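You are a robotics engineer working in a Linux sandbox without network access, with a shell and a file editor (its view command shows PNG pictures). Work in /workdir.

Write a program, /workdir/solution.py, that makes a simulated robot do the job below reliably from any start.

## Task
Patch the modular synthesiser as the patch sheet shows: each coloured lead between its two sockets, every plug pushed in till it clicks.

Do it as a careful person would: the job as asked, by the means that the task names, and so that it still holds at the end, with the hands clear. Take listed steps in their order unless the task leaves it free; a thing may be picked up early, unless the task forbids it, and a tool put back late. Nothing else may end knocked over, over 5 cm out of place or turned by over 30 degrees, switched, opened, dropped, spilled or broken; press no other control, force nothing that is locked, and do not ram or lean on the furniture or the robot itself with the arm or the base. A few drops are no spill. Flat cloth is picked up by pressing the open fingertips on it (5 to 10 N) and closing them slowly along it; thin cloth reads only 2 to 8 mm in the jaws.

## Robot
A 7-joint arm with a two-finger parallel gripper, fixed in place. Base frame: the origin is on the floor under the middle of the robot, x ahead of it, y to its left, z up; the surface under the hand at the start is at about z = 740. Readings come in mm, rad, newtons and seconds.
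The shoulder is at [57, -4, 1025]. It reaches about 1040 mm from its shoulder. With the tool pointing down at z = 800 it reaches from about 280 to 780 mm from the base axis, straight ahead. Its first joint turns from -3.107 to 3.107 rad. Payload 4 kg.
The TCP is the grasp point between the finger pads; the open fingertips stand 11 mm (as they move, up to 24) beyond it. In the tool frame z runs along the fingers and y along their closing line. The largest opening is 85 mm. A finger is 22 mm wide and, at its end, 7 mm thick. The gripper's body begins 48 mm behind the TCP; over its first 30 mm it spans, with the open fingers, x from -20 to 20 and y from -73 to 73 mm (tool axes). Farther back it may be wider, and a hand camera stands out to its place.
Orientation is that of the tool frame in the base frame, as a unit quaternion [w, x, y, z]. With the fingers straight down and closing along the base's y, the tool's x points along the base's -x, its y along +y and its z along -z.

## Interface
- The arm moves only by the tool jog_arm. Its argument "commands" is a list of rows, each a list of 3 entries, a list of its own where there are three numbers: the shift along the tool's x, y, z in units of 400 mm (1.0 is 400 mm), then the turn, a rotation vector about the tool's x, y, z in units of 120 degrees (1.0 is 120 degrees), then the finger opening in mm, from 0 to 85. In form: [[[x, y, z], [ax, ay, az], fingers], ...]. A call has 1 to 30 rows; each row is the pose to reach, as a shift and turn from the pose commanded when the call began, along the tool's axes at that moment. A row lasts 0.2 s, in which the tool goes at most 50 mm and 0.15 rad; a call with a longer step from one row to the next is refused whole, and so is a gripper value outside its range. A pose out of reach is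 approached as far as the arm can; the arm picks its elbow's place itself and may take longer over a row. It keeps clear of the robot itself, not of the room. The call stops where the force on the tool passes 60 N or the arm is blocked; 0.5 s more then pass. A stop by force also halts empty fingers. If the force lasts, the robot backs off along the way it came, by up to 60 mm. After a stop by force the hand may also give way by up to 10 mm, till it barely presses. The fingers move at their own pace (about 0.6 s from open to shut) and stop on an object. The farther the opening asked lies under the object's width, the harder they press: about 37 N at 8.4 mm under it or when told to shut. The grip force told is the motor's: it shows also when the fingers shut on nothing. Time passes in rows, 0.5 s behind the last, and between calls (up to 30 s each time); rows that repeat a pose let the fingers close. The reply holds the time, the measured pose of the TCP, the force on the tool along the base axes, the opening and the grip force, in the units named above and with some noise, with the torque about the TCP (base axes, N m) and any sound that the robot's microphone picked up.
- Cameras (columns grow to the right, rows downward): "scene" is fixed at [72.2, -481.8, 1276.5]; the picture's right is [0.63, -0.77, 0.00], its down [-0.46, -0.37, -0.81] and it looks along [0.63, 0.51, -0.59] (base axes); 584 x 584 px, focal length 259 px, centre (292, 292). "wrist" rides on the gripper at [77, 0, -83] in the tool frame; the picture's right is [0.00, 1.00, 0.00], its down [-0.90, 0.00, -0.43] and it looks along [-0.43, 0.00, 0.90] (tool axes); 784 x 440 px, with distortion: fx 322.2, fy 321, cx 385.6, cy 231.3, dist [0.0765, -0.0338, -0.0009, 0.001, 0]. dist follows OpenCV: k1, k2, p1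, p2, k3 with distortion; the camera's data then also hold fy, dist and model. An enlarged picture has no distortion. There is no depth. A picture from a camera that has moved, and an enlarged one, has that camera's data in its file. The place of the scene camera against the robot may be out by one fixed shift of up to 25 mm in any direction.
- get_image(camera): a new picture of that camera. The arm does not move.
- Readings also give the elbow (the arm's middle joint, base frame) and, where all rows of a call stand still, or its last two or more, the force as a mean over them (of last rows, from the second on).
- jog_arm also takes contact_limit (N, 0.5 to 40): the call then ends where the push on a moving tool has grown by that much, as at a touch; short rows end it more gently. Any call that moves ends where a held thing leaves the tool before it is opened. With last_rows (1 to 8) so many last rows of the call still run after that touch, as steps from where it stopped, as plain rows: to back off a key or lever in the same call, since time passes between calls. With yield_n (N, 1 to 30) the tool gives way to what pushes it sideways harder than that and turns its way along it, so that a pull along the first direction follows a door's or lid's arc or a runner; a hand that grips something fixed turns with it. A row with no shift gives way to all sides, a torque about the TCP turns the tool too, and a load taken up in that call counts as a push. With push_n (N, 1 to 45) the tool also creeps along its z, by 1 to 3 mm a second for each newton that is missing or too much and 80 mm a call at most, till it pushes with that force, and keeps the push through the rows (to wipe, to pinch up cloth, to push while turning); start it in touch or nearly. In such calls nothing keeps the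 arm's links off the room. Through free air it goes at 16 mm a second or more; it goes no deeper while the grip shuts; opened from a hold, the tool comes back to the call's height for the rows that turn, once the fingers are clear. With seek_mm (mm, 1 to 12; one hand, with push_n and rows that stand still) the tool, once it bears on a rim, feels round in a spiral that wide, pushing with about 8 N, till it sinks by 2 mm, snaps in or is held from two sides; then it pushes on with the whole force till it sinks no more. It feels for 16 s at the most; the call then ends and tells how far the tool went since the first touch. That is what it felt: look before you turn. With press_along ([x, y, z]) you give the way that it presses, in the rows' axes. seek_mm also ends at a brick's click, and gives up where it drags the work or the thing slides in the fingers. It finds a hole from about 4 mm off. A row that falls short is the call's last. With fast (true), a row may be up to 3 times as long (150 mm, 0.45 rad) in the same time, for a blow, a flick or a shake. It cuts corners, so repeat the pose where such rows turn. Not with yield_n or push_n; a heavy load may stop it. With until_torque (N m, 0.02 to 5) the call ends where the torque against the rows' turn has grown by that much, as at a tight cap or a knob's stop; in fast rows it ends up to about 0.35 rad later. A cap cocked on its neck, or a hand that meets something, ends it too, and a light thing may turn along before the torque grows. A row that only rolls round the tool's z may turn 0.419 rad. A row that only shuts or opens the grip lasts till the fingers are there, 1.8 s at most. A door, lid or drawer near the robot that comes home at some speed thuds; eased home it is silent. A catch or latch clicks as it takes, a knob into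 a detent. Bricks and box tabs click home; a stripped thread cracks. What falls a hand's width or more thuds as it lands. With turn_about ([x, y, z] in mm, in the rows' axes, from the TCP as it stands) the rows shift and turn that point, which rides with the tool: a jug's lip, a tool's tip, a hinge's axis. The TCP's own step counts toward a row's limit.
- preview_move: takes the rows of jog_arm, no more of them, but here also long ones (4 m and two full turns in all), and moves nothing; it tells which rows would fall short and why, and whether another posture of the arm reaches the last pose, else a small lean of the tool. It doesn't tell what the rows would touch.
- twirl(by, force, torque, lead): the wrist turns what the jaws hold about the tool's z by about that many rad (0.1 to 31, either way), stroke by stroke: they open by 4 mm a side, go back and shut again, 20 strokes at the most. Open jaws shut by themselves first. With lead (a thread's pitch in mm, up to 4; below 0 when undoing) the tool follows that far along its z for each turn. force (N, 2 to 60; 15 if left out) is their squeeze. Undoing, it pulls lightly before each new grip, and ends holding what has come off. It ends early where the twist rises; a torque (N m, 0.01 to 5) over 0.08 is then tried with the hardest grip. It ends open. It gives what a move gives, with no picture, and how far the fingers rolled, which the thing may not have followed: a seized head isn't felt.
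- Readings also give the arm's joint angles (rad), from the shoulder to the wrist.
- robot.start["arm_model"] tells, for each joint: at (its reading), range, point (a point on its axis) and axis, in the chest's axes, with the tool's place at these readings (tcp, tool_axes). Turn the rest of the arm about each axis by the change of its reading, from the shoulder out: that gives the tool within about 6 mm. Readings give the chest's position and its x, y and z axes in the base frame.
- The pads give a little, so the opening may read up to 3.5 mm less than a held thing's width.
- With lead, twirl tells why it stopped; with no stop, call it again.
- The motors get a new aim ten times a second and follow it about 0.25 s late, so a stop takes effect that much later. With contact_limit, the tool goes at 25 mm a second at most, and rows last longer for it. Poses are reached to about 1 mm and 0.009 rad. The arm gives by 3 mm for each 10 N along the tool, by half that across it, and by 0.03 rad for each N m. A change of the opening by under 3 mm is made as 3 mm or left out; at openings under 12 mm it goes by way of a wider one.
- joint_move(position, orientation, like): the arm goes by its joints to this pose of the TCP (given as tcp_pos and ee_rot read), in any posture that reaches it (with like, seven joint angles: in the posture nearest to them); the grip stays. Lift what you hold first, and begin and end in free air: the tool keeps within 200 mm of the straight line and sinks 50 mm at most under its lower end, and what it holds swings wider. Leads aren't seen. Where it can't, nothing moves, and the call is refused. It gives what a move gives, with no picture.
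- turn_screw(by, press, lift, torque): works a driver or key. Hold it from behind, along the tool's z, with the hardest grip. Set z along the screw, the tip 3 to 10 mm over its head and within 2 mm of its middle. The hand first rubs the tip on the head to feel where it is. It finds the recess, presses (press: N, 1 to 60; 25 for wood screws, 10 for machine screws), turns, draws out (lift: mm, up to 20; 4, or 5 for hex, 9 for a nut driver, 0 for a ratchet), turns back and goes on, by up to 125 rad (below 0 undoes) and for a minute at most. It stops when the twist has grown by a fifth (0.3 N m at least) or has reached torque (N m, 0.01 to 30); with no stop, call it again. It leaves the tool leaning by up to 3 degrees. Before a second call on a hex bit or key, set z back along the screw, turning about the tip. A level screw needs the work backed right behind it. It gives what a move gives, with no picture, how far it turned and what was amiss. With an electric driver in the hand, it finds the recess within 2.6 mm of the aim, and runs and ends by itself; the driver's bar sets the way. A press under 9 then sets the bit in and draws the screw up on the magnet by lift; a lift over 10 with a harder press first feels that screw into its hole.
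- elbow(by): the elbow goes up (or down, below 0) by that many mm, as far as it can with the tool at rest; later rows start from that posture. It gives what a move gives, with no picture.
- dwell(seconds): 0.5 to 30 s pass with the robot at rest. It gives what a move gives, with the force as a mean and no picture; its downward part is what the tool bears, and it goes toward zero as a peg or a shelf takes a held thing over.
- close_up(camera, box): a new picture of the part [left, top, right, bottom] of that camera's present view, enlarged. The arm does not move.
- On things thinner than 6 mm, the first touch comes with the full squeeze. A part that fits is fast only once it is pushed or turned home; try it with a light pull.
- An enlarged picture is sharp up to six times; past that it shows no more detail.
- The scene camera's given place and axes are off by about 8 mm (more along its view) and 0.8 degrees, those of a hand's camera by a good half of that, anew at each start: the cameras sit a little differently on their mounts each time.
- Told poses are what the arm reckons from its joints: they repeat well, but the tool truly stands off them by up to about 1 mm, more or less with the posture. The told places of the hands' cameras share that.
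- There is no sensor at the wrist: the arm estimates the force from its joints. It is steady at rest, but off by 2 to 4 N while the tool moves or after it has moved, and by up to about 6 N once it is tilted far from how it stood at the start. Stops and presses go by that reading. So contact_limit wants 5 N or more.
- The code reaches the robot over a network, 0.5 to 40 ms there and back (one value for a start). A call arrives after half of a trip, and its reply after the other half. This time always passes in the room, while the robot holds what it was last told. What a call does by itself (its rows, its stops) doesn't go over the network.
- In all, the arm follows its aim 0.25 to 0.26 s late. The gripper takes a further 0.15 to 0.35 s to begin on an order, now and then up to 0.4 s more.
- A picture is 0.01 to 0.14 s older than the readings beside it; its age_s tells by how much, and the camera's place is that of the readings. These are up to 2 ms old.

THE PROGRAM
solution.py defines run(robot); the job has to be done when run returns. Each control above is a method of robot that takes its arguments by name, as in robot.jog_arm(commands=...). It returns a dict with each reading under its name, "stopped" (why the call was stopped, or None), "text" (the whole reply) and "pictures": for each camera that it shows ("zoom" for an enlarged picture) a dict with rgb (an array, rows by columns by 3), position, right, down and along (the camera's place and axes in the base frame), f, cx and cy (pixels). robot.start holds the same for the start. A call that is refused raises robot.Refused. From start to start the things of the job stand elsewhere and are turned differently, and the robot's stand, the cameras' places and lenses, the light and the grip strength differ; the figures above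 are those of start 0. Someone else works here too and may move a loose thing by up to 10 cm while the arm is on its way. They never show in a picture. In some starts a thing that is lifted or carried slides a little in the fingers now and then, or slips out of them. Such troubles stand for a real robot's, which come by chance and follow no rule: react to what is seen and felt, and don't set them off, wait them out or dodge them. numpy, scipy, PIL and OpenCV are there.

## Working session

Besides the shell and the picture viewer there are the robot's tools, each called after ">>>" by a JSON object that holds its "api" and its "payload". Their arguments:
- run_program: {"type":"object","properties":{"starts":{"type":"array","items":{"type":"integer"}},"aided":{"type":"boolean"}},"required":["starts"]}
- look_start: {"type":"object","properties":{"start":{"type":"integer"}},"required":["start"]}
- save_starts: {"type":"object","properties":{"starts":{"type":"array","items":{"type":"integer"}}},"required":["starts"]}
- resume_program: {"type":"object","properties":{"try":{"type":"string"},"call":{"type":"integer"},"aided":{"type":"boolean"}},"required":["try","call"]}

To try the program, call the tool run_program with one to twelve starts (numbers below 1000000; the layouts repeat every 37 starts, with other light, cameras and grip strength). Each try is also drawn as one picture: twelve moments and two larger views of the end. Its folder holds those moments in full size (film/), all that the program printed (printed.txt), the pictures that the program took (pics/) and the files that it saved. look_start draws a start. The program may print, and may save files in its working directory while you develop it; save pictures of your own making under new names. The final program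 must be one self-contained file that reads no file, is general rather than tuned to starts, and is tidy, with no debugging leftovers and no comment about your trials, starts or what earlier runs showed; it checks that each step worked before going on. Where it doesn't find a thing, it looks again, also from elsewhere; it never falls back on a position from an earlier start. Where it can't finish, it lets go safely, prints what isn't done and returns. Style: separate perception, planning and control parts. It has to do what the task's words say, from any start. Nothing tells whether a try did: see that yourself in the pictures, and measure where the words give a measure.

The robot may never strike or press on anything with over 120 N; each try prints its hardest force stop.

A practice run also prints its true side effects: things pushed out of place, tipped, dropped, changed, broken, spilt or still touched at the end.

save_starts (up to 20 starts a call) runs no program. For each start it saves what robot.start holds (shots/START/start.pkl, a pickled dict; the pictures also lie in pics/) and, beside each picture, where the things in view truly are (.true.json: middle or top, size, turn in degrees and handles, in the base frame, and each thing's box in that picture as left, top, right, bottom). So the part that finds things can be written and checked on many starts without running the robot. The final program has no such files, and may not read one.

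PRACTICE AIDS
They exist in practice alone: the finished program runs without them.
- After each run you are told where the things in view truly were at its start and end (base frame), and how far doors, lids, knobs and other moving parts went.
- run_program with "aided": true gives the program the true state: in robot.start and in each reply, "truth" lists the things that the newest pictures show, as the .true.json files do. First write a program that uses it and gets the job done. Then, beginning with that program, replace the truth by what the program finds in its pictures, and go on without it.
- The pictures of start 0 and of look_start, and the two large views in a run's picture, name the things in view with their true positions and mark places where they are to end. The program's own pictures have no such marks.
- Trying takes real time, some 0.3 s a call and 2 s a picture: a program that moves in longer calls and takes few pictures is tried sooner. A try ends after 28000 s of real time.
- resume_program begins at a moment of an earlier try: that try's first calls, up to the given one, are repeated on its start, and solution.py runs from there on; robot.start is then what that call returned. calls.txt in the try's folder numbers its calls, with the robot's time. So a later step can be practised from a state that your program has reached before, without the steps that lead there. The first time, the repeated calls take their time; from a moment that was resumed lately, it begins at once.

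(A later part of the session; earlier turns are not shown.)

```bash
cd /workdir/dev; cat src/80_job.py
```

```text
# =============================================================================
# Control: looking
# =============================================================================

# Looks, as (target in desk coordinates, azimuth against the synthesiser's, tilt, distance).
DESK_LOOKS = (((0, 60, 20), 0, 6, 400), ((-370, 50, 0), 20, 0, 400), ((370, 50, 0), -25, 0, 400))
PANEL_LOOKS = (((-60, 0, 57), -45, 22, 340), ((60, 0, 57), 30, 22, 340))
SHEET_LOOKS = (((0, -260, 200), -5, 40, 480), ((0, -260, 200), -20, 35, 420), ((0, -260, 160), 15, 45, 540))
SEARCH_LOOKS = (((-150, 120, 0), -30, 0, 330), ((150, 120, 0), -60, 0, 330), ((-480, -20, 0), 0, 15, 430),
                ((480, -20, 0), -40, 15, 430), ((-400, 220, 0), 0, 0, 400), ((400, 220, 0), 0, 0, 400))

# Looks at a seated plug, as (azimuth against the synthesiser's, tilt, distance).
SOCKET_LOOKS = ((-55, 0, 280), (35, -8, 280))

# Ways to shake off a cord, as (opening of the fingers, twist of the hand).
SHAKES = ((WIDE_OPEN, 0), (GRASP_OPENING, 45), (WIDE_OPEN, -90), (GRASP_OPENING, -45), (WIDE_OPEN, 135))


class GiveUp(Exception):
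    """The job cannot go on."""


class Lookout:
    """Takes the hand camera about, and keeps what it has shown."""

    def __init__(self, arm):
        self.arm = arm
        self.kinematics = arm.kinematics
        self.synth = None
        self.scene = None
        self.views = []
        self.doubted = []
        self.patch = {}

    @property
    def desk_z(self):
        return self.synth.desk_z if self.synth else NOMINAL_DESK_Z

    # ---- going about with empty fingers

    def rise(self):
        """Take the hand up to where the arm may swing, shaking off any cord that holds it back."""
        for opening, twist in SHAKES:
            try:
                return self.climb(contact_limit=CORD_LIMIT)
            except Contact:
                self.shake(opening, twist)
        return self.climb()

    def climb(self, **options):
        """Go up; where the arm falls short, unwind the wrist and try again."""
        for turn, aside in ((0, 0), (25, 0), (25, 80), (-25, 80)):
            pose = self.arm.pose
            if pose.place[2] > self.desk_z + TRAVEL_HEIGHT - 15:
                return
            clear = self.kinematics.within_reach(pose.at_height(max(pose.place[2], self.desk_z + 120)))
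            bearing = self.kinematics.bearing(pose.place)
            above = Pose(pose.place + heading(bearing - math.copysign(90, bearing)) * aside,
                         pose.azimuth - turn * np.sign(self.arm.joints[-1]))
            with contextlib.suppress(Shortfall):
                return self.arm.follow([*([] if turn else [clear]), overhead(self.kinematics, above, self.desk_z)],
                                       **options)
        if self.arm.pose.place[2] < self.desk_z + CARRY_HEIGHT:
            raise Setback("the hand could not be raised")

    def shake(self, opening, twist):
        """Ease the pull of a cord that hangs on the hand, and work the fingers and the wrist to be rid of it."""
        pose = self.arm.pose
        eased = pose.shifted(-UP * np.clip(pose.place[2] - self.desk_z - 110, 0, 35))
        turned = self.kinematics.within_reach(replace(eased, azimuth=eased.azimuth + twist))
        if all(clears_things(step, opening, self.synth) for step in (eased, turned)):
            self.arm.nudge_to(eased, 15.0)
            self.arm.set_opening(opening)
            self.arm.nudge_to(turned, 15.0, contact_limit=CORD_LIMIT)

    def travel(self, pose, posture):
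        """Go by the joints; to flip the wrist, or where the arm finds no way, by postures high over the desk."""
        self.rise()
        if not needs_flip(self.arm.joints, posture):
            with contextlib.suppress(Setback):
                return self.arm.swing_to(posture, pose)
        for waypoint in self.kinematics.waypoints(self.arm.joints, posture):
            self.arm.swing_to(waypoint)
        self.arm.swing_to(posture, pose)

    def face(self, target, azimuth, tilt, distance):
        """Point the camera at the target; returns whether the arm got there."""
        pose, postures = reachable_viewpoint(self.kinematics, self.desk_z, target, azimuth, tilt, distance)
        for posture in sorted(postures, key=lambda joints: (100 * self.kinematics.strain(joints)
                                                            + np.abs(joints - self.arm.joints).sum())):
            try:
                self.travel(pose, posture)
                self.arm.set_opening(WIDE_OPEN)
                return True
            except Setback as setback:
                print("A look failed:", setback)
        return False

    def looks(self, table):
        for target, azimuth, tilt, distance in table:
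            if self.face(self.synth.on_desk(target), self.synth.azimuth + azimuth, tilt, distance):
                yield self.arm.view()

    # ---- the synthesiser and its sheet

    def search_synth(self, view):
        """Find the synthesiser in that picture, or else look round for it."""
        bearing = self.kinematics.bearing(self.synth.origin if self.synth else self.arm.pose.place)

        def views():
            if view:
                yield view
            for turn, reach in [*grid((0, -30, 30), (560, 430)), *grid((-60, 60), (520,))]:
                target = self.kinematics.shoulder * (1, 1, 0) + heading(bearing + turn) * reach
                if self.face(target + UP * (self.desk_z + SOCKET_HEIGHT), bearing + turn - 10, 5, 430):
                    yield self.arm.view()

        for seen in views():
            synth = find_synth(seen, self.synth)
            if synth:
                self.synth = synth
                return
        raise GiveUp("the synthesiser was not found")

    def calibrate(self):
        """Fit the camera's mount and the panel together, from views that agree on where the panel is."""
        for _ in range(3):
            views = list(self.looks(PANEL_LOOKS + DESK_LOOKS[::-1]))
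            self.arm.calibration.mount = np.zeros(6)
            synth = self.synth
            for reach in (9, 3.5, 3.5):
                synth, _ = fit_synth(views, synth, reach, height_doubt=10, calibrate=True)
            close = views[:len(PANEL_LOOKS)] + views[-1:]
            if all(count_of(LAMPS, match_marks(view, synth, 2.5)[0]) >= 3 for view in close):
                self.synth = synth
                self.arm.calibration.learn_wood(views, synth)
                return
            self.search_synth(views[-1] if views else None)
        raise GiveUp("the panel could not be measured")

    def read_patch(self):
        for target, azimuth, tilt, distance in SHEET_LOOKS:
            target = self.synth.on_desk(target)
            if self.face(target, self.synth.azimuth + azimuth, tilt, distance):
                for zoom in (1.7, 1.2):
                    self.patch = read_sheet(self.arm.close_view(target, zoom), self.synth) or {}
                    if self.patch:
                        return
        raise GiveUp("the patch sheet could not be read")

    # ---- the leads

    def look_at_panel(self):
        self.views = list(self.looks(DESK_LOOKS[:1]))
        self.search_synth(self.views[0] if self.views else None)

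    def socket_gap(self, number, colour):
        """How far that plug stands out from home, by close looks; None where it is not in the socket."""
        target = self.synth.plug_at(number, colour).place
        views = [self.arm.close_view(target, 2.5) for azimuth, tilt, distance in SOCKET_LOOKS
                 if self.face(target, self.synth.azimuth + azimuth, tilt, distance)]
        return seated_gap(views or self.views, self.synth, number, colour)

    def missing(self):
        """The leads with a plug that is neither in a socket nor seen on the desk, doubtful ones apart."""
        def count(colour):
            return list(self.scene.seated.values()).count(colour) + sum(
                all(math.dist(plug.place, place) > 20 for place in self.doubted) for plug in self.scene.loose[colour])

        return [colour for colour in self.patch if count(colour) < 2]

    def look_at_leads(self, seated, thorough):
        """Look at the desk: at less where a begun lead's other plug is in sight, at more where plugs are not."""
        edge = self.scene.edge if self.scene else None
        if edge and self.views and not thorough:
            self.scene = Scene.seen_in(self.views, self.synth, seated, edge)
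            if any(np.linalg.norm(plug.place - self.synth.origin) < 330
                   for colour in seated.values() for plug in self.scene.loose[colour]):
                return
        self.views += self.looks(DESK_LOOKS[1:])
        self.scene = Scene.seen_in(self.views, self.synth, seated, edge)
        cords = [(middle, 0, 0, 400) for middle in map(self.scene.cord_middle, self.missing()) if middle is not None]
        for look in [*cords, *SEARCH_LOOKS]:
            if self.missing():
                self.views += self.looks([look])
                self.scene = Scene.seen_in(self.views, self.synth, seated, self.scene.edge)

    # ---- things near the fingers

    def sight_plug(self, plug, earlier_views):
        """The plug as a close look, and those before it, show it; and the picture."""
        view = self.arm.close_view(plug.place, 2.0)
        found, score = plug_on_desk(view, plug.colour, plug.place)
        found, agreement = plug_close_up([*earlier_views, view], found, self.desk_z)
        if score < 0.3 or agreement < 0.4 or abs(wrap(found.azimuth - plug.azimuth)) > 40:
            self.doubted.append(plug.place)
            raise Setback(f"the {plug.colour} plug does not lie as it was seen")
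        return found, view

    def sight_grip(self, taken):
        """How the plug sits between the fingers now (None where that does not show), and the picture."""
        pose = self.arm.pose
        view = self.arm.close_view(pose.to_base(taken.point(-12)), 2.5)
        return held_plug(view, pose, taken), view

    def sight_socket(self, number, view):
        """The panel, shifted to where that socket's ring shows, or else the marks round it; or None."""
        offset = socket_offset(view, self.synth, number)
        if offset is None:
            view = self.arm.view()
            offset = socket_offset(view, self.synth, number)
        if offset is not None:
            return replace(self.synth, origin=self.synth.origin + offset)
        synth, marks = fit_synth([view], self.synth, 3.9, height_doubt=0.5)
        return synth if len(marks) >= 4 else None


# =============================================================================
# Control: handling
# =============================================================================

SEEKING_FORCE, PUSH_FORCES, RESTING_FORCE = 30.0, (30.0, 45.0), 5.0
FIRM_PULL, DRAG_FORCE = 35.0, 10.0
SAFE_MARGIN = 55.0

# Where the pin's tip is swept from the middle of a socket to clear it of cords, as (along the row, up the slope).
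SWEEPS = ((0, -16), (7, -9), (7, 0), (7, 9), (0, 16), (-7, 9), (-7, 0), (-7, -9))

# The pull at which each stage of a move is stopped; those without one go smoothly instead.
STAGE_LIMITS = {"shift": 9.0, "draw": 9.0, "lift": CORD_LIMIT, "approach": CORD_LIMIT}


class Hand:
    """Picks plugs up, carries them, and pushes them home."""

    def __init__(self, arm, lookout):
        self.arm = arm
        self.lookout = lookout
        self.kinematics = arm.kinematics
        self.trail = []
        self.entered = {}
        self.clicked = set()
        self.hindered = set()

    @property
    def synth(self):
        return self.lookout.synth

    # ---- taking and leaving

    def pick_up(self, move):
        """Take the move's plug off the desk; returns the grip."""
        arm, desk_z = self.arm, self.synth.desk_z
        self.lookout.travel(overhead(self.kinematics, move.grasp(desk_z), desk_z), move.posture)
        arm.set_opening(GRASP_OPENING + 12)
        views = []
        for i in range(len(CLOSE_LOOKS)):
            arm.follow([close_looks(self.kinematics, move.grasp(desk_z), self.synth)[i]], stride=25.0)
            plug, view = self.lookout.sight_plug(move.plug, views)
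            views.append(view)
            move = replace(move, plug=plug)
        arm.set_opening(GRASP_OPENING)
        self.come_down(move.grasp(desk_z), views)
        grip = move.plug.in_tool(arm.pose)
        self.trail = [arm.pose]
        arm.set_opening(0.0)
        if not arm.holds_plug:
            raise Setback(f"the fingers shut to {arm.width:.1f} mm on the {move.plug.colour} plug")
        return grip

    def come_down(self, grasp, views):
        """Bring the open fingers to a grasp, down where the fewest cords are in the way and then along the plug."""
        def hindrance(pose):
            cords = lead_volume(views, finger_ways(pose, self.synth.desk_z)).any(axis=1).sum()
            return cords + np.linalg.norm(pose.place - grasp.place) / 8

        for pose in sorted(ways_in(self.kinematics, grasp, self.synth), key=hindrance)[:3]:
            self.arm.follow([self.kinematics.within_reach(pose.shifted(UP * 30))], stride=25.0)
            if self.arm.lower_to(pose, TOUCH_LIMIT) < 2.0:
                if pose is not grasp:
                    self.arm.creep([grasp], CORD_LIMIT)
                return
            self.arm.follow([self.arm.pose.shifted(UP * 20)])
        raise Setback("the fingers did not get down beside the plug")

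    def let_go(self):
        """Open the fingers a little and draw them off what they held."""
        self.arm.set_opening(GRASP_OPENING)
        self.trail = []
        pose = self.arm.pose
        with contextlib.suppress(Shortfall):
            self.arm.follow([pose.shifted(unit(UP - pose.axes[:, 2]) * 35)], stride=15.0)

    # ---- carrying

    def carry(self, corners, limit):
        """Take the held plug through the corners, noting the way so that it can be brought back."""
        path = fine_path(self.kinematics, self.arm.pose.turned_near(self.trail[-1].azimuth), corners, 25.0)
        try:
            if limit:
                self.arm.creep(path, limit)
            else:
                self.arm.follow(path, stride=25.0, smoothing=6)
        finally:
            reached = self.arm.pose
            nearest = np.argmin([row_count(reached.turned_near(pose.azimuth), pose, 25.0) for pose in path])
            self.trail += path[:nearest + 1]
        if not self.arm.holds_plug:
            raise Setback("the plug has slipped out of the fingers")

    def bring_back(self):
        """Take the held plug back along its way till it is low over the desk, and set it down well inside the edge."""
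        scene, way = self.lookout.scene, []
        for pose in self.trail[-2::-1] or self.trail:
            way.append(pose)
            lowered = pose.at_height(self.trail[0].place[2] + 1.5)
            if pose.place[2] < self.synth.desk_z + 60 and clears_things(lowered, GRASP_OPENING, self.synth):
                break
< truncated lines 321-360 >
...tart.shifted(-inward * STANDOFF), 10.0)
        return True

    def aim(self, number, taken):
        """Bring the pin close to that socket in two steps, each after a look at both; returns the last pose."""
        grip = synth = None
        for gap in (PIN_LENGTH + 23, PIN_LENGTH + 3):
            seen, view = self.lookout.sight_grip(taken)
            grip, synth = seen or grip, self.lookout.sight_socket(number, view) or synth
            if synth is None and gap < PIN_LENGTH + 10:
                raise Setback("the panel is not where it was seen")
            pose = inserting_pose(self.kinematics, synth or self.synth, grip or taken, number, gap)
            if pose is None or not self.arm.holds_plug:
                raise Setback(f"the {taken.colour} plug is not held properly")
            self.arm.creep([pose], CORD_LIMIT)
        return pose

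    def sweep(self, pose):
        """From that pose before a socket, push away with the pin any cord that lies at the socket's rim."""
        middle = pose.shifted(self.synth.inward * 1.5)
        strokes = [corner for way in SWEEPS for corner in (middle, middle.shifted(self.synth.panel_axes[:, :2] @ way))]
        self.arm.jog([*strokes, middle], contact_limit=CORD_LIMIT)
        self.arm.nudge_to(pose, 10.0)

    def insert(self, number, grip):
        """From before the socket, bring the pin into it and push it home; one that does not click comes out again."""
        arm, inward = self.arm, self.synth.inward
        for _ in range(3):
            pose = self.aim(number, grip)
            if number in self.hindered:
                self.sweep(pose)
            clicks = arm.clicks
            arm.press(inward, SEEKING_FORCE, seek_mm=4, turn_about=pose.to_tool(self.synth.socket(number)).tolist())
            travelled = (arm.pose.place - pose.place) @ inward
            if arm.clicks > clicks or travelled > 12:
                self.entered[number] = grip.colour
                if arm.clicks > clicks:
                    return self.clicked.add(number)
                arm.nudge_to(pose.shifted(inward * (travelled - 1)), 10.0)
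                if self.push_home(number) or not self.draw_out(number):
                    return None
            else:
                arm.follow([pose.shifted(-inward * (STANDOFF - PIN_LENGTH))], stride=10.0)
            self.hindered.add(number)
        raise Setback(f"the plug did not go home in socket {number}")

    def take_seated(self, number, gap):
        """Take hold of the plug that stands so far out of that socket; returns the grip."""
        colour = self.entered[number]
        level = lying_plug(colour, np.zeros(3), 0, 0)
        for tilt in (22.0, 27.0, 18.0, 14.0, *STRETCHING_TILTS):
            grip = level.in_tool(grasp_pose(level, tilt, False, 0).shifted(np.array([-3.0, 0, -3.0])))
            pose = holding(grip, self.synth.plug_at(number, colour, max(gap, 0.0)))
            way = approach_from_above(self.kinematics, self.synth.desk_z, [
                pose.shifted(UP * 45), pose, *(pose.shifted(self.synth.inward * far) for far in (gap + 6, -STANDOFF))])
            if way:
                self.lookout.travel(*way)
                self.arm.set_opening(GRASP_OPENING)
                self.arm.follow([pose.shifted(UP * 45)], stride=25.0)
                self.arm.lower_to(pose, TOUCH_LIMIT)
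                self.arm.set_opening(0.0)
                if not self.arm.holds_plug:
                    raise Setback(f"the fingers did not get hold of the plug in socket {number}")
                return grip
        raise Setback(f"the plug in socket {number} is out of reach")

    # ---- whole steps

    def make(self, move, planner):
        """Make a move; where it fails, put the plug down before the Setback goes on."""
        taken = grip = self.pick_up(move)
        stage = None
        try:
            self.carry([self.kinematics.within_reach(self.trail[0].shifted(UP * 25))], CORD_LIMIT)
            grip = self.lookout.sight_grip(taken)[0] or taken
            if move.socket and not inserting_pose(self.kinematics, self.synth, grip, move.socket, STANDOFF):
                raise Setback("the plug sits too far turned in the fingers")
            start = self.arm.pose.turned_near(self.trail[-1].azimuth)
            for stage, corners in move.stages(self.synth, self.kinematics, start, grip).items():
                if stage == "lower":
                    self.arm.lower_to(corners[-1].shifted(UP), TOUCH_LIMIT)
                else:
                    self.carry(corners, STAGE_LIMITS.get(stage))
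            if move.socket:
                self.insert(move.socket, taken)
        except Setback:
            if self.arm.holds_something and move.socket not in self.entered:
                if stage not in ("cross", "lay", "approach") or not self.lay_down(planner, move.socket, grip, move.park):
                    self.bring_back()
            raise
        self.let_go()

    def press_again(self, number, gap):
        """Push on a plug that is in its socket but not home."""
        self.take_seated(number, gap)
        self.push_home(number)
        self.let_go()

    def unplug(self, number, gap, planner):
        """Take a plug out of its socket again, and lay it on the desk."""
        grip = self.take_seated(number, gap)
        if not self.draw_out(number):
            raise Setback(f"the plug did not come out of socket {number}")
        if not self.lay_down(planner, number, grip, None):
            self.insert(number, grip)
        self.let_go()

    # ---- the case

    def take_case(self, side, goal):
        """Take hold of the sloping edge of that cheek: low down or, where a plug is in the way, higher up."""
        arm, inward = self.arm, self.synth.inward
        crowded = (SOCKET_COUNT if side > 0 else 1) in self.entered
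        approach = cheek_approach(self.kinematics, self.synth, side, 40.0 if crowded else -15.0, goal)
        if approach is None:
            raise Setback("the end of the case is out of reach")
        grasp, way = approach
        self.lookout.travel(*way)
        arm.set_opening(GRASP_OPENING)
        arm.follow([grasp.shifted(-inward * 30), grasp.shifted(-inward * 10)], stride=25.0)
        arm.nudge_to(grasp.shifted(inward * 8), 2.0, contact_limit=6)
        arm.set_opening(0.0)
        if abs(arm.width - CHEEK_WIDTH) > 3:
            raise Setback("the fingers did not get hold of the case")

    def hop(self, side, goal):
        """Tip the case by that end and set it down in the goal's stand, so that its foot steps over a cord."""
        self.take_case(side, goal)
        corners = [self.arm.pose, *hop_corners(self.synth, side, self.arm.pose, goal)]
        rows = [pose for leg in zip(corners, corners[1:]) for pose in [*resampled(leg, 8.0), leg[1]]]
        if self.arm.jog(rows):
            raise Setback("the end of the case did not stay lifted")
        self.let_go()

    def get_clear(self):
        try:
            if self.arm.opening == 0:
                self.let_go()
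            self.lookout.rise()
        except Setback as setback:
            print("The hand could not be drawn back:", setback)


# =============================================================================
# Control: the job
# =============================================================================

MOST_ROUNDS, MOST_IDLE_ROUNDS, MOST_SECOND_TRIES, MOST_SHORTENINGS = 60, 16, 4, 2

# So many hops are made over a cord that looks caught, so many over one that was felt to be, and so many back.
MOST_HOPS_BY_SIGHT, MOST_HOPS, MOST_RETURNS = 4, 7, 3

# A case that the hand has left farther than this from where it stood is put back.
MOST_DISPLACEMENT = 42.0

# How far a plug may seem to stand out: one that has clicked, in a far look, and one that has not, in close ones.
CLICKED_GAP, SILENT_GAP = 6.0, 2.0


class Job:
    """Looks, lets the planner choose a move, makes it, and looks again, till every plug is home."""

    def __init__(self, robot):
        self.arm = Arm(robot)
        self.lookout = Lookout(self.arm)
        self.hand = Hand(self.arm, self.lookout)
        self.start_view = View(robot.start["pictures"]["wrist"], self.arm.calibration)
        self.history = History()
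        self.gaps = {}
        self.pressed = set()
        self.snagged = set()
        self.second_tries = collections.Counter()
        self.shortenings = collections.Counter()
        self.hops = collections.Counter()
        self.returns = 0
        self.stand = None

    def is_home(self, number):
        gap = self.gaps.get(number, math.inf)
        return gap < CLICKED_GAP if number in self.hand.clicked else gap < SILENT_GAP and number in self.pressed

    def unfinished(self):
        """The sockets that do not yet have their plug home, with the colour that belongs there."""
        return {number: colour for colour, sockets in self.lookout.patch.items() for number in sockets
                if not self.is_home(number)}

    def check_sockets(self):
        """Measure how far each plug that was put in stands out; where there is doubt, look closely."""
        self.lookout.look_at_panel()
        self.gaps = {}
        for number, colour in list(self.hand.entered.items()):
            gap = seated_gap(self.lookout.views, self.lookout.synth, number, colour)
            if gap is None or gap > CLICKED_GAP or number not in self.hand.clicked:
                gap = self.lookout.socket_gap(number, colour)
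            if gap is None:
                del self.hand.entered[number]
                self.hand.clicked.discard(number)
            else:
                self.gaps[number] = gap
        self.pressed &= set(self.gaps)

    def move_case(self, hop):
        if hop is None:
            raise Setback("there is no room to move the case")
        try:
            self.hand.hop(*hop)
        except Setback:
            self.history.case_slips += 1
            raise

    def unhook(self, planner, colour, side):
        """Step that foot of the case out of the loop of that cord; a deep loop is shortened first."""
        self.stand = self.stand or planner.synth
        hop = planner.best_hop([side], self.stand, 1.0, SHORT_SLIDE)
        if hop is None and self.shortenings[colour] < MOST_SHORTENINGS:
            self.shortenings[colour] += 1
            move = planner.shortening_move(colour, side)
            if move:
                return self.attempt(move, planner)
        self.hops[colour] += 1
        self.snagged.discard(colour)
        self.move_case(hop or planner.best_hop([side], self.stand, 1.0))

    def case_astray(self):
        """Whether the hand has left the case out of place, and it is yet to be put back."""
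        return (self.stand is not None and self.returns < MOST_RETURNS
                and self.lookout.synth.distance_from(self.stand) > MOST_DISPLACEMENT)

    def restore_case(self, planner):
        self.returns += 1
        self.move_case(planner.best_hop([1, -1], self.stand, 4.0))

    def redo(self, number, planner):
        """Take the plug out of that socket, so that it can be put in afresh."""
        self.stand = self.stand or planner.synth
        self.pressed.discard(number)
        self.second_tries[number] = 0
        self.hand.unplug(number, self.gaps[number], planner)

    def attempt(self, move, planner):
        self.history.note(move, planner.synth)
        try:
            self.hand.make(move, planner)
        except Setback as setback:
            self.history.failures.append(move.plug)
            if isinstance(setback, Contact):
                self.snagged.add(move.plug.colour)
            raise

    def finish_lead(self, number, planner, thorough):
        """Go on with the lead whose first plug is in that socket; where its other plug cannot be had, start afresh."""
        colour = self.hand.entered[number]
        move = planner.best_move(colour) if self.second_tries[number] < MOST_SECOND_TRIES else None
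        if move:
            self.second_tries[number] += 1
            self.attempt(move, planner)
        elif thorough:
            self.redo(number, planner)
        else:
            raise Setback(f"the other {colour} plug cannot be taken")

    def begin_lead(self, planner):
        """Begin the next lead, once no cord lies round a foot of the case."""
        if self.case_astray() and planner.waiting.isdisjoint(self.hops):
            return self.restore_case(planner)
        for colour in sorted(planner.waiting):
            most_hops, leeway = (MOST_HOPS, 20.0) if colour in self.snagged else (MOST_HOPS_BY_SIGHT, 4.0)
            side = planner.scene.ringed_foot(colour, leeway)
            if side and self.hops[colour] < most_hops:
                return self.unhook(planner, colour, side)
        move = planner.next_move()
        if move:
            return self.attempt(move, planner)
        raise Setback("no loose plug can be taken")

    def one_step(self, thorough):
        """Do the next step towards the patch."""
        entered = self.hand.entered
        unsure = [number for number in entered if not self.is_home(number)]
        if unsure and unsure[0] not in self.pressed:
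            self.pressed.add(unsure[0])
            return self.hand.press_again(unsure[0], self.gaps[unsure[0]])
        self.lookout.look_at_leads(dict(entered), thorough)
        planner = Planner(self.lookout.scene, self.lookout.patch, self.arm.kinematics, self.history)
        begun = [number for number, colour in entered.items() if planner.free_sockets(colour)]
        if unsure:
            return self.redo(unsure[0], planner)
        if begun:
            return self.finish_lead(begun[0], planner, thorough)
        return self.begin_lead(planner)

    def work(self):
        self.lookout.search_synth(self.start_view)
        self.lookout.calibrate()
        self.lookout.read_patch()
        fewest, idle_rounds, thorough = math.inf, 0, True
        for _ in range(MOST_ROUNDS):
            self.check_sockets()
            left = len(self.unfinished())
            if not left and not self.case_astray():
                return
            idle_rounds = 0 if left < fewest else idle_rounds + 1
            fewest = min(fewest, left)
            if idle_rounds > MOST_IDLE_ROUNDS:
                break
            try:
                self.one_step(thorough)
                thorough = False
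            except Setback as setback:
                print("Setback:", setback)
                self.hand.get_clear()
                thorough = True
        raise GiveUp("too many steps failed")


def run(robot):
    job = Job(robot)
    try:
        job.work()
        print("Patched:", ", ".join(f"{colour} {a} to {b}" for colour, (a, b) in job.lookout.patch.items()))
    except (GiveUp, Setback) as reason:
        job.hand.get_clear()
        left = ", ".join(f"{colour} in socket {number}" for number, colour in job.unfinished().items())
        print(f"Stopped, as {reason}. Not done: {left or 'the whole patch'}.")
```

```bash
cd /workdir/dev; sed -n 316,366p src/80_job.py; cat dbg.py; cat mkres.py
```

```text
        for pose in self.trail[-2::-1] or self.trail:
            way.append(pose)
            lowered = pose.at_height(self.trail[0].place[2] + 1.5)
            if pose.place[2] < self.synth.desk_z + 60 and clears_things(lowered, GRASP_OPENING, self.synth):
                break
        self.arm.follow(way, stride=25.0)
        inner = lowered.shifted(-scene.edge[1] * max(0.0, SAFE_MARGIN - scene.edge_margin(lowered.place)))
        if clears_things(inner, GRASP_OPENING, self.synth) and not self.kinematics.overreach(inner):
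            self.arm.nudge_to(inner.at_height(self.arm.pose.place[2]), 15.0, contact_limit=CORD_LIMIT)
            lowered = replace(lowered, place=self.arm.pose.at_height(lowered.place[2]).place)
        self.arm.lower_to(lowered, TOUCH_LIMIT)

    def lay_down(self, planner, number, grip, twin_place):
        """Lay the plug that is held before that socket on the desk; returns whether there was a way."""
        seated = [self.synth.socket(other) for other, colour in self.entered.items() if colour == grip.colour]
        tilt = np.clip(math.degrees(math.atan2(grip.axis[2], -grip.axis[0])), -10, 30)
        corners = planner.laying_path(grip.colour, number, (*seated, twin_place)[0], tilt, self.arm.pose, self.arm.joints)
        if corners:
            self.arm.creep([*corners[:-1], corners[-1].shifted(UP * 30)], CORD_LIMIT)
            self.arm.lower_to(corners[-1], TOUCH_LIMIT)
        return corners is not None

    # ---- sockets

    def push_home(self, number):
        """With the pin in its socket, push straight on till the plug clicks; returns whether it did."""
        clicks = self.arm.clicks
        for force in PUSH_FORCES:
            self.arm.press(self.synth.inward, force)
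            if self.arm.clicks > clicks:
                self.clicked.add(number)
                break
        self.arm.press(self.synth.inward, RESTING_FORCE)
        return self.arm.clicks > clicks

    def draw_out(self, number):
        """Pull the held plug out of its socket; returns whether it came.  A case that follows is pushed back."""
        arm, start, inward = self.arm, self.arm.pose, self.synth.inward
        stopped = arm.nudge_to(start.shifted(-inward * (PIN_LENGTH + 4)), 4.0, contact_limit=FIRM_PULL)
        if stopped or arm.force > DRAG_FORCE or not arm.holds_plug:
            arm.nudge_to(start, 4.0, contact_limit=FIRM_PULL)
            return False
        del self.entered[number]
        self.clicked.discard(number)
        arm.nudge_to(start.shifted(-inward * STANDOFF), 10.0)
        return True

    def aim(self, number, taken):
        """Bring the pin close to that socket in two steps, each after a look at both; returns the last pose."""
        grip = synth = None
        for gap in (PIN_LENGTH + 23, PIN_LENGTH + 3):


# ---- development wrapper
import time as _time, pickle as _pickle, traceback as _tb
_lines=[]
_print=print
def print(*a):
    s=' '.join(str(x) for x in a);_lines.append(f'[{len(_R.log)-1}|{_R.t:.0f}] '+s)
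class _Rec:
    def __init__(s,robot): s._r=robot;s.start=robot.start;s.Refused=robot.Refused;s.log=[('start',{},s._strip(robot.start))];s.t=0;s.truth={}
    def _strip(s,r):
        r=dict(r);r['pictures']={c:{k:v for k,v in p.items() if k!='rgb'} for c,p in r.get('pictures',{}).items()};return r
    def __getattr__(s,name):
        f=getattr(s._r,name)
        def g(**kw):
            r=f(**kw);s.log.append((name,kw,s._strip(r)));s.t=r.get('t',s.t)
            x=[l for l in r.get('text','').splitlines() if l.startswith(('heard','stopped','the tool went'))]
            if x: print('   ~',name,' | '.join(x)[:170])
            return r
        return g
def _sy(): return _J.lookout.synth
def _fmt(x):
    d=_sy().desk_coordinates
    if isinstance(x,Move):
        return f'{x.plug.colour}@{d(x.plug.place).round()} az{wrap(x.plug.azimuth-_sy().azimuth):.0f} tilt{x.tilt} f{int(x.flipped)} l{x.lean:.0f} -> {x.socket or d(x.goal.place).round()} park{None if x.park is None else d(x.park)[:2].round()} turn{x.turn:.0f}'+('' if x.draw is None else f' draw{d(x.draw)[:2].round()}')+('' if x.twin is None else f' bend{bend_side(x.plug,x.twin):.0f}')
    if isinstance(x,Plug): return f'{x.place.round(1)} th{math.degrees(math.atan2(x.axis[2],-x.axis[0])):.1f}'
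    if isinstance(x,float): return f'{x:.1f}'
    if isinstance(x,Synth): return f'{d(x.foot(1))[:2].round()-(190,-2)} {d(x.foot(-1))[:2].round()-(-190,-2)}'
    if isinstance(x,(Planner,Pose)): return ''
    return str(x)
def _trace(cls,name,before=False):
    f=getattr(cls,name)
    def g(j,*a,**k):
        if before: print(name,*[_fmt(x) for x in a])
        r=f(j,*a,**k)
        d=_sy().desk_coordinates
        if name=='look_at_leads':
            _states.append((len(_R.log)-1,j.synth.origin,j.synth.azimuth,j.arm.calibration.mount.copy(),j.arm.calibration.wood,j.scene.edge))
            _scenes.append((len(_R.log)-1,{**j.scene.__dict__,'synth':(j.synth.origin,j.synth.azimuth),'loose':{c:[(p.place,p.axis) for p in ps] for c,ps in j.scene.loose.items()},'maps':{c:cv2.imencode('.png',(m*255).astype(np.uint8))[1] for c,m in j.scene.maps.items()}},[(p.colour,p.place,p.axis) for p in _J.history.failures]))
            print('survey',len(j.scene.seated),' '.join(f'{c[0]}({d(p.place)[0]:.0f},{d(p.place)[1]:.0f},{wrap(p.azimuth-j.synth.azimuth):.0f})' for c,ps in j.scene.loose.items() for p in ps))
            for c in j.patch:
                lp=j.scene.hidden_loop(c)
                if lp is not None and min(distance_outside(lp,j.synth.foot(s_)) for s_ in (1,-1))<30: print('  loop',c,round(min(distance_outside(lp,j.synth.foot(s_)) for s_ in (1,-1))),'off',_J.stand and round(j.synth.distance_from(_J.stand)))
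            if len(_states)>=_MAXROUNDS: raise GiveUp('round limit of the test')
        elif name=='check_sockets': print('  gaps',{n:round(float(g_),1) for n,g_ in j.gaps.items()})
        elif name=='sight_plug': print('  plug',d(r[0].place).round(1),f'az{wrap(r[0].azimuth-j.synth.azimuth):.1f} p{r[0].pitch:.1f}')
        elif name=='sight_socket': print('  socket',r and ((r.origin-j.synth.origin)@j.synth.panel_axes).round(1))
        elif name=='lower_to':
            if r>2: print('  lowered short by',_fmt(r))
        elif name=='socket_gap': print('  socket_gap',*a,_fmt(r))
        elif not before: print(' ',name,_fmt(r[0] if isinstance(r,tuple) else r))
        return r
    setattr(cls,name,g)
_states=[];_scenes=[];_MAXROUNDS=99
#EXPERIMENT
for _n in ('look_at_leads','sight_plug','sight_grip','sight_socket','socket_gap'): _trace(Lookout,_n)
_trace(Job,'check_sockets');_trace(Arm,'lower_to');_trace(Job,'unhook',True)
for _n in ('make','press_again','push_home','sweep','hop','bring_back','lay_down','unplug'): _trace(Hand,_n,True)
for _n in ('draw_out',): _trace(Hand,_n)
_init=Job.__init__
def _init2(s,robot):
    global _J
    _J=s;_init(s,robot)
Job.__init__=_init2
_run=run
def run(robot):
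    global _R
    _R=_Rec(robot);t0=_time.time();np.set_printoptions(suppress=True)
    try: _run(_R)
    except Exception: print(_tb.format_exc())
    finally:
        _pickle.dump(_R.log,open('log.pkl','wb'));_pickle.dump(_states,open('states.pkl','wb'));_pickle.dump(_scenes,open('scenes.pkl','wb'))
        open('trace.txt','w').write('\n'.join(_lines)+'\n')
        _print(_lines[-1][-300:],'| setbacks',sum('Setback:' in l for l in _lines),'| real',round(_time.time()-t0))
# mkres.py run call "entered dict" "clicked set" [body.py] : debug build that resumes the job (or runs a body) at that call
from lib import *
import subprocess,offplan
r,c=sys.argv[1],int(sys.argv[2])
cal,sy,e=state_at(rdir(r),c);L=rlog(rdir(r));S=dict(L[0][2]);S.pop('truth',None);S.pop('text',None)
def plain(x):
    if isinstance(x,dict): return {k:plain(v) for k,v in x.items()}
    if isinstance(x,(np.ndarray,np.generic)): return x.tolist()
    if isinstance(x,(list,tuple)): return [plain(v) for v in x]
    return x
op=[x[1]['commands'][-1][2] for x in L[:c+1] if x[0]=='jog_arm'][-1]
now=plain(next(x[2] for x in L[c::-1] if 'tcp_pos' in x[2]));now.pop('truth',None)
body=''.join('    '+l for l in open(sys.argv[5])) if len(sys.argv)>5 else '    _work(job)\n'
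subprocess.run('./mk.sh')
open('../solution.py','a').write(f'''
_S={plain(S)!r}
_S['pictures']['wrist']['rgb']=np.full((440,784,3),128,np.uint8)
_recinit=_Rec.__init__
def _ri(s,robot):
    _recinit(s,robot);s.now=robot.start if 'tcp_pos' in robot.start else {now!r};s.start=_S;s.log[0]=('start',{{}},s._strip(_S))
_Rec.__init__=_ri
_work=Job.work
def _resumed(job):
    arm,lo,hand=job.arm,job.lookout,job.hand
    arm.reading=_R.now;arm.opening={op};arm.calibration.mount=np.array({cal.mount.tolist()});arm.calibration.wood=np.array({np.asarray(cal.wood).tolist()})
    sy=lo.synth=Synth(np.array({sy.origin.tolist()}),{float(sy.azimuth)});lo.patch={offplan.PATCH!r}
    hand.entered.update({sys.argv[3]});hand.clicked.update({sys.argv[4]})
    lo.calibrate=lo.read_patch=lambda:None
    _ss=lo.search_synth
    def once(v): lo.search_synth=_ss
    lo.search_synth=once
{body}
Job.work=_resumed
''')
```

```bash
cd /workdir/dev; cat src/55_paths.py
```

```text
# =============================================================================
# Planning: poses and paths
# =============================================================================

GRASP_OPENING = 24.0
TRAVEL_HEIGHT = 215.0
CARRY_HEIGHT = 173.0
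STANDOFF = PIN_LENGTH + 32.0
EASY_STRAIN = 0.04

# Where a plug is looked at from on the way down to it, as (aside, over the grasp).
CLOSE_LOOKS = ((45.0, 125.0), (-20.0, 85.0))

# A free plug hangs so far behind the held one, and its tip so much lower than the cord is long.
HANG_BEHIND, HANG_EXTRA = 75.0, 58.0
HANG_CLEARANCE = 105.0
LANE_FRONT = 100.0

# To get a front foot over a cord, the case is tipped back by that angle.  The arm gives by so much under
# its weight, and by so much before it slides.
HOP_TIP, HOP_SAG, HOP_LAG = 9.0, 4.0, 7.0


def viewpoint(target, azimuth, tilt, distance):
    """The pose in which the camera has the target in the middle of its picture."""
    pose = Pose(np.zeros(3), azimuth, tilt)
    return pose.shifted(target - direction(azimuth, tilt + CAMERA_LEAN - 95) * distance - pose.to_base(CAMERA_PLACE))


def reachable_viewpoint(kinematics, desk_z, target, azimuth, tilt, distance):
    """A pose near that viewpoint that the arm reaches, and its postures."""
    changes = grid((0, -12, 12, -25, 25, -45), (0, -10, 10, -20))
    for more_azimuth, more_tilt in sorted(changes, key=lambda change: np.abs(change).sum()):
        pose = viewpoint(target, azimuth + more_azimuth, tilt + more_tilt, distance)
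        pose = kinematics.within_reach(pose.at_height(max(pose.place[2], desk_z + TRAVEL_HEIGHT)))
        postures = kinematics.postures(pose)
        if postures:
            return pose, postures
    return None, []


def grasp_pose(plug, tilt, flipped, desk_z, lean=0.0):
    """The pose with the fingertips astride a plug on the desk.

    The camera is on the cord's side (flipped: on the pin's), and the fingers tilt away from it.
    """
    pose = Pose(np.zeros(3), plug.azimuth + 180 * flipped, tilt + (-plug.pitch if flipped else plug.pitch), lean)
    corner = np.abs(np.sin(np.radians([pose.tilt, lean]))) @ (FINGER_HALF_WIDTH, GRASP_OPENING / 2 + 7)
    tips = plug.point(17.5) * (1, 1, 0) + UP * (max(desk_z + 1.3, plug.place[2] - 8) + corner)
    return pose.shifted(tips - pose.to_base((0, 0, FINGER_TIP)))


def holding(grip, goal):
    """The pose that brings a plug, held as the grip says in tool axes, to the goal."""
    x, _, z = grip.axis
    if x < 0:
        pose = Pose(np.zeros(3), goal.azimuth, math.degrees(math.atan2(z, -x)) + goal.pitch)
    else:
        pose = Pose(np.zeros(3), goal.azimuth + 180, math.degrees(math.atan2(-z, x)) - goal.pitch)
    return pose.shifted(goal.place - pose.to_base(grip.place))


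def inserting_pose(kinematics, synth, grip, number, gap):
    """The pose that holds a plug so far from home before its socket, aslant where the arm needs it; or None."""
    tip = synth.socket(number) - synth.inward * (gap - PIN_LENGTH)
    for slant in (-1.5, 3, -6, 7):
        axis = direction(synth.azimuth, PANEL_SLOPE - 90 + slant)
        pose = holding(grip, Plug(grip.colour, tip - axis * (PIN_LENGTH + GRIP_POINT), axis))
        if (not kinematics.overreach(pose) and not kinematics.overreach(pose.shifted(synth.inward * (gap + 6)))
                and clears_things(pose.shifted(synth.inward * (gap - 12)), PLUG_WIDTH, synth, 0.0)):
            return pose
    return None


def overhead(kinematics, pose, desk_z):
    """A pose above that one, from which the arm may go elsewhere by its joints."""
    return kinematics.within_reach(kinematics.leaning_out(pose.at_height(desk_z + TRAVEL_HEIGHT)))


def close_looks(kinematics, grasp, synth):
    """The poses from which a plug is looked at on the way down to it, the first one away from the case."""
    left = heading(grasp.azimuth + 90)
    away = max((left, -left), key=lambda way: synth.case_distance(grasp.place + way * 20))
    return [kinematics.within_reach(grasp.shifted(away * aside + UP * height)) for aside, height in CLOSE_LOOKS]


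def ways_in(kinematics, grasp, synth):
    """The poses in which the fingers may come down, on a plug or before or behind it, to slide along it then."""
    poses = [grasp.shifted(heading(grasp.azimuth) * shift) for shift in (12, -12, 24, -24, 36)]
    return [grasp] + [pose for pose in poses
                      if clears_things(pose, GRASP_OPENING, synth) and not kinematics.overreach(pose)]


def finger_ways(grasp, desk_z):
    """The points through which the fingertips come down to a grasp, as a grid of places by heights."""
    across = GRASP_OPENING / 2 + np.array([0.0, 3, 6, 9])
    tips = grasp.to_base(grid(np.arange(-12, 13, 3), (*across, *-across), (FINGER_TIP,)))
    return tips[:, None] * (1, 1, 0) + np.outer(desk_z + np.arange(3, 70, 3), UP)


@dataclass(frozen=True)
class Move:
    """One plug's way to a socket, or to a better place on the desk.

    With a draw, the plug first goes there, to pull its cord out from under the case.  With a park, the
    whole lead is lifted and its other plug, the twin, is laid down there.  The hand turns by the turn.
    """
    plug: Plug
    tilt: float
    flipped: bool
    goal: Plug
    turn: float
    socket: int = None
    twin: Plug = None
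    park: np.ndarray = None
    draw: np.ndarray = None
    lean: float = 0.0
    posture: np.ndarray = None

    def grasp(self, desk_z):
        return grasp_pose(self.plug, self.tilt, self.flipped, desk_z, self.lean)

    def stages(self, synth, kinematics, start, grip):
        """The corners of the path from just over the grasp, by the names of its stages."""
        def raised(pose, height):
            return kinematics.within_reach(pose.at_height(synth.desk_z + height))

        def aloft(spot, clearance):
            place = spot * (1, 1, 0) + heading(end.azimuth) * HANG_BEHIND
            place[2] = synth.desk_z + clearance + CORD_LENGTH[self.plug.colour] + HANG_EXTRA
            return kinematics.within_reach(kinematics.leaning_out(Pose(place, end.azimuth)))

        end = holding(grip, self.goal).turned_near(start.azimuth + self.turn)
        if self.socket is None:
            low = [raised(start, 52), raised(end, 52)]
            clear = all(clears_things(pose, PLUG_WIDTH, synth, 5.0) for pose in resampled(low, 25))
            return {"shift": low if clear else [raised(start, CARRY_HEIGHT), raised(end, CARRY_HEIGHT)],
                    "lower": [end]}
        stages = {}
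        if self.draw is not None:
            far = kinematics.leaning_out(replace(start, place=self.draw)).blend(replace(start, place=self.draw), 0.5)
            stages["draw"] = [raised(start, 55), kinematics.within_reach(far)]
            start = stages["draw"][-1]
        over_start = raised(kinematics.leaning_out(start), CARRY_HEIGHT)
        over_end = raised(end, CARRY_HEIGHT)
        if self.park is None:
            return {**stages, "lift": [over_start, over_end], "approach": [end]}
        spots = hanging_route(synth, self.twin.point(BOOT_END), self.park)
        touch = aloft(self.park, -12)
        drop = over_end.place[2] - touch.place[2]
        return {**stages,
                "lift": [over_start, aloft(spots[0], 45)],
                "cross": [aloft(spot, HANG_CLEARANCE) for spot in spots],
                "lay": [touch.blend(over_end, share).at_height(touch.place[2] + drop * share ** 1.5)
                        for share in np.linspace(0, 1, 7)],
                "approach": [end]}


def hanging_route(synth, first, last):
    """The places over which a hanging plug goes, in front of the case rather than over it."""
    line = np.linspace(first, last, 30) * (1, 1, 0) + UP * synth.desk_z
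    if synth.case_distance(line[5:]).min() > 45:
        return [first, last]
    right = synth.desk_coordinates(first)[0]
    return [first, synth.on_desk((np.clip(right, -CASE_HALF_WIDTH - 60, CASE_HALF_WIDTH + 60), LANE_FRONT, 0)), last]


def fine_path(kinematics, start, corners, stride):
    """Evenly spaced poses from the start through the corners, all within reach."""
    return [kinematics.within_reach(pose) for pose in resampled([start, *corners], stride)]


def clear_path(synth, path):
    return all(clears_things(pose, PLUG_WIDTH, synth, 1.0) for pose in path)


def easiest_posture(kinematics, postures, path):
    """Of the postures from which the arm gets along the path, the one with least strain, and that strain."""
    best = (math.inf, None)
    for posture in postures:
        track = kinematics.follow(posture, path) if best[0] > EASY_STRAIN else None
        if track:
            strains = [kinematics.strain(joints) for joints in track]
            best = min(best, (max(strains) / 2 + strains[-1], posture), key=lambda option: option[0])
    return best


def rehearsed(move, synth, kinematics):
    """The move with a posture in which the arm gets through it, or None; a hanging lead may turn either way."""
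    grasp = move.grasp(synth.desk_z)
    grip = move.plug.in_tool(grasp)
    entry = overhead(kinematics, grasp, synth.desk_z)
    postures = kinematics.postures(entry)
    for turn in [move.turn] + ([] if move.park is None else [move.turn - math.copysign(360, move.turn)]):
        stages = replace(move, turn=turn).stages(synth, kinematics, grasp, grip)
        corners = [*close_looks(kinematics, grasp, synth), grasp, *itertools.chain(*stages.values())]
        path = fine_path(kinematics, entry, corners, 40)
        if move.socket:
            path += resampled([path[-1], path[-1].shifted(synth.inward * STANDOFF)], 40)
        _, posture = easiest_posture(kinematics, postures if clear_path(synth, path) else [], path)
        if posture is not None:
            return replace(move, turn=turn, posture=posture)
    return None


def approach_from_above(kinematics, desk_z, poses):
    """A pose over the first of these and a posture in it from which the arm gets through them, or None."""
    if any(kinematics.overreach(pose) for pose in poses):
        return None
    entry = overhead(kinematics, poses[0], desk_z)
    _, posture = easiest_posture(kinematics, kinematics.postures(entry), fine_path(kinematics, entry, poses, 40))
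    return None if posture is None else (entry, posture)


def cheek_grasps(synth, side, station):
    """The poses with the fingertips astride that wooden cheek, so far up its slope, the best first.

    The more the fingers tilt, the nearer the wrist stays to the shoulder, and the more the arm can lift.
    """
    spot = synth.on_panel((side * (CASE_HALF_WIDTH - CHEEK_WIDTH / 2), station, 0))
    for tilt, way in grid((PANEL_SLOPE, 42, 30, 18, 5), (1, -1)):
        pose = Pose(np.zeros(3), synth.azimuth + 90 * (1 - way), tilt * way)
        corner = FINGER_HALF_WIDTH * math.sin(math.radians(PANEL_SLOPE - tilt))
        yield pose.shifted(spot - synth.inward * corner - pose.to_base((0, 0, FINGER_TIP)))


def hop_corners(synth, side, grasp, goal):
    """The corners by which a hand that holds the case tips it, takes it to the goal, and sets it down."""
    raised, end = synth.tipped(grasp, HOP_TIP).shifted(UP * HOP_SAG), synth.carried(grasp, goal)
    slide = goal.foot(-side, FOOT_BACK) - synth.foot(-side, FOOT_BACK)
    lag = slide * HOP_LAG / max(np.linalg.norm(slide), HOP_LAG)
    return [raised, synth.carried(raised, goal).shifted(lag), end.shifted(lag / 2), end]


def cheek_approach(kinematics, synth, side, station, goal):
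    """A grasp of that cheek with which the arm can take the case to the goal, and the way to it; or None.

    A straight wrist cannot follow a turn about every axis, so a grasp with a bent one is preferred.
    """
    options = []
    for grasp in cheek_grasps(synth, side, station):
        poses = [grasp.shifted(-synth.inward * 30), grasp, *hop_corners(synth, side, grasp, goal)]
        way = approach_from_above(kinematics, synth.desk_z, poses)
        if way:
            track = kinematics.follow(way[1], fine_path(kinematics, way[0], poses, 40))
            if min(abs(joints[5]) for joints in track[-4:]) > 0.4:
                return grasp, way
            options.append((grasp, way))
    return next(iter(options), None)
```

```bash
cd /workdir/dev; cat tr.sh q.py; ./tr.sh 035_273 | grep -n "" | awk -F'[[|]' '$2>=130 && $2<=200' | cut -c1-200 | head -60; python q.py 035_273 150-166 | cut -c1-220
```

```text
#!/bin/bash
# short trace
for r in "$@"; do echo "== $r"; grep -vE '\]   (plug|sight_grip|socket )' /workdir/runs/${r/_/_start}/trace.txt | sed -E 's/; the commanded pose.*//; s/the force on the tool changed by as much as was asked/CONTACT/; s/it sank and bears again, or is held from two sides/sank/; s/the tool went since the first touch/went/; s/stopped in row [0-9]+: //; s/   ~ jog_arm/ ~/; s/[\x27]//g; s/\. +/ /g; s/parkNone //' | awk '/went:.*snap.*sank/{next} /gaps/{ if ($0 !~ /: ([4-9]|[1-9][0-9]|inf)/) next; } /survey/{ if (!ENVIRON["S"]) next } {print}' | cut -c1-170; done
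from lib import *
d=rdir(sys.argv[1]);L=rlog(d);a,b=map(int,sys.argv[2].split('-'))
for i in range(a,b+1):
    n,kw,r=L[i]
    if 'tcp_pos' not in r: print(i,n);continue
    cal,sy,e=state_at(d,i);p=pose_at(L,i)
    print(i,n,f"t{r['t']:.1f}",sy.desk_coordinates(p.place).round(0),f'az{wrap(p.azimuth-sy.azimuth):.0f} ti{p.tilt:.0f} le{p.lean:.0f}','F',(np.array(r['ft_force'])@sy.desk_axes).round(1),'w',r['width'],'j',np.array(r['joint angles']).round(2),{k:v for k,v in kw.items() if k not in('commands','position','orientation','like','press_along')},len(kw.get('commands',[])),(r['stopped'] or '')[:60])
13:[152|444]  ~ went: [12.3, 10.2, -9.3] | sank
14:[153|445] push_home 1
15:[157|454]  ~ CONTACT
16:[157|454]   draw_out False
17:[167|475]   socket_gap 1 red 2.9
18:[167|475] press_again 1 2.9
19:[175|503]  ~ CONTACT
20:[175|503]   lowered short by 8.9
21:[176|505] push_home 1
22:[190|535]   socket_gap 1 red 3.0
23:[194|545] unplug 1 3.0 
24:[198|558]   lowered short by 2.5
25:[199|561] Setback: the fingers did not get hold of the plug in socket 1
150 close_up
151 jog_arm t436.5 [-197.   26.   99.] az0 ti-15 le0 F [-1.3  1.   0.2] w 14.9 j [ 1.12  1.12 -0.8   0.94 -2.64 -1.45 -1.03] {'contact_limit': 14.0} 2 
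152 jog_arm t443.7 [-197.   -1.   83.] az1 ti-24 le-1 F [ 1.4  3.3 -0.3] w 14.4 j [ 1.18  1.31 -0.81  0.52 -2.67 -1.74 -0.87] {'push_n': 30.0, 'seek_mm': 4} 10 stopped in row 10: it sank and bears again, or is held from 
153 jog_arm t444.9 [-197.    3.   83.] az0 ti-16 le-0 F [2.1 5.1 2.1] w 14.4 j [ 1.13  1.19 -0.8   0.83 -2.62 -1.5  -0.97] {} 3 
154 jog_arm t447.4 [-197.    2.   83.] az1 ti-17 le-0 F [11.9 24.9 18.8] w 14.4 j [ 1.14  1.21 -0.8   0.78 -2.62 -1.54 -0.95] {'push_n': 30.0} 10 
155 jog_arm t450.0 [-197.    2.   83.] az1 ti-18 le-1 F [ 9.9 35.  28.2] w 14.4 j [ 1.15  1.23 -0.8   0.73 -2.63 -1.58 -0.93] {'push_n': 45.0} 10 
156 jog_arm t452.5 [-197.    3.   83.] az0 ti-15 le0 F [-0.3  4.4  3.4] w 14.4 j [ 1.12  1.18 -0.8   0.84 -2.62 -1.49 -0.98] {'push_n': 5.0} 10 
157 jog_arm t453.7 [-197.    3.   83.] az0 ti-15 le0 F [-0.6  1.4 -0.3] w 14.4 j [ 1.12  1.18 -0.8   0.86 -2.62 -1.47 -0.99] {'contact_limit': 8.0} 17 stopped in row 3: the force on the tool changed by as much a
158 jog_arm t455.1 [-197.    3.   83.] az0 ti-15 le0 F [ 2.2  2.1 -0.7] w 24.5 j [ 1.12  1.18 -0.8   0.86 -2.62 -1.47 -0.99] {} 2 
159 jog_arm t456.6 [-197.   -0.  118.] az-0 ti-15 le0 F [-0.   2.1  1.2] w 24.5 j [ 1.13  1.15 -0.82  0.79 -2.62 -1.56 -0.98] {} 5 
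160 jog_arm t461.3 [-196.   -0.  214.] az0 ti21 le20 F [-1.7 -0.4 -1.7] w 24.5 j [ 0.99  0.59 -0.74  1.66 -2.35 -0.63 -1.48] {'contact_limit': 14.0} 8 
161 joint_move t464.1 [ -0. 154. 304.] az-0 ti6 le0 F [-0.8 -0.7  0.5] w 24.5 j [ 0.32  0.44 -1.54  1.76 -2.59 -1.35 -1.28] {} 0 
162 jog_arm t465.8 [ -0. 154. 304.] az-0 ti6 le0 F [-0.9 -0.5  0.3] w 85.2 j [ 0.32  0.44 -1.54  1.76 -2.59 -1.35 -1.28] {} 2 
163 get_image
164 joint_move t469.2 [-215.   31.  248.] az-55 ti0 le-0 F [-1.   0.6 -0.2] w 85.2 j [ 1.21  0.86 -0.82  0.93 -2.55 -1.55 -2.1 ] {} 0 
165 close_up
166 joint_move t474.9 [-200.   15.  249.] az35 ti-8 le0 F [-0.1  0.9  0. ] w 85.2 j [ 1.26  0.96 -0.77  0.68 -2.59 -1.77 -0.41] {} 0 
```

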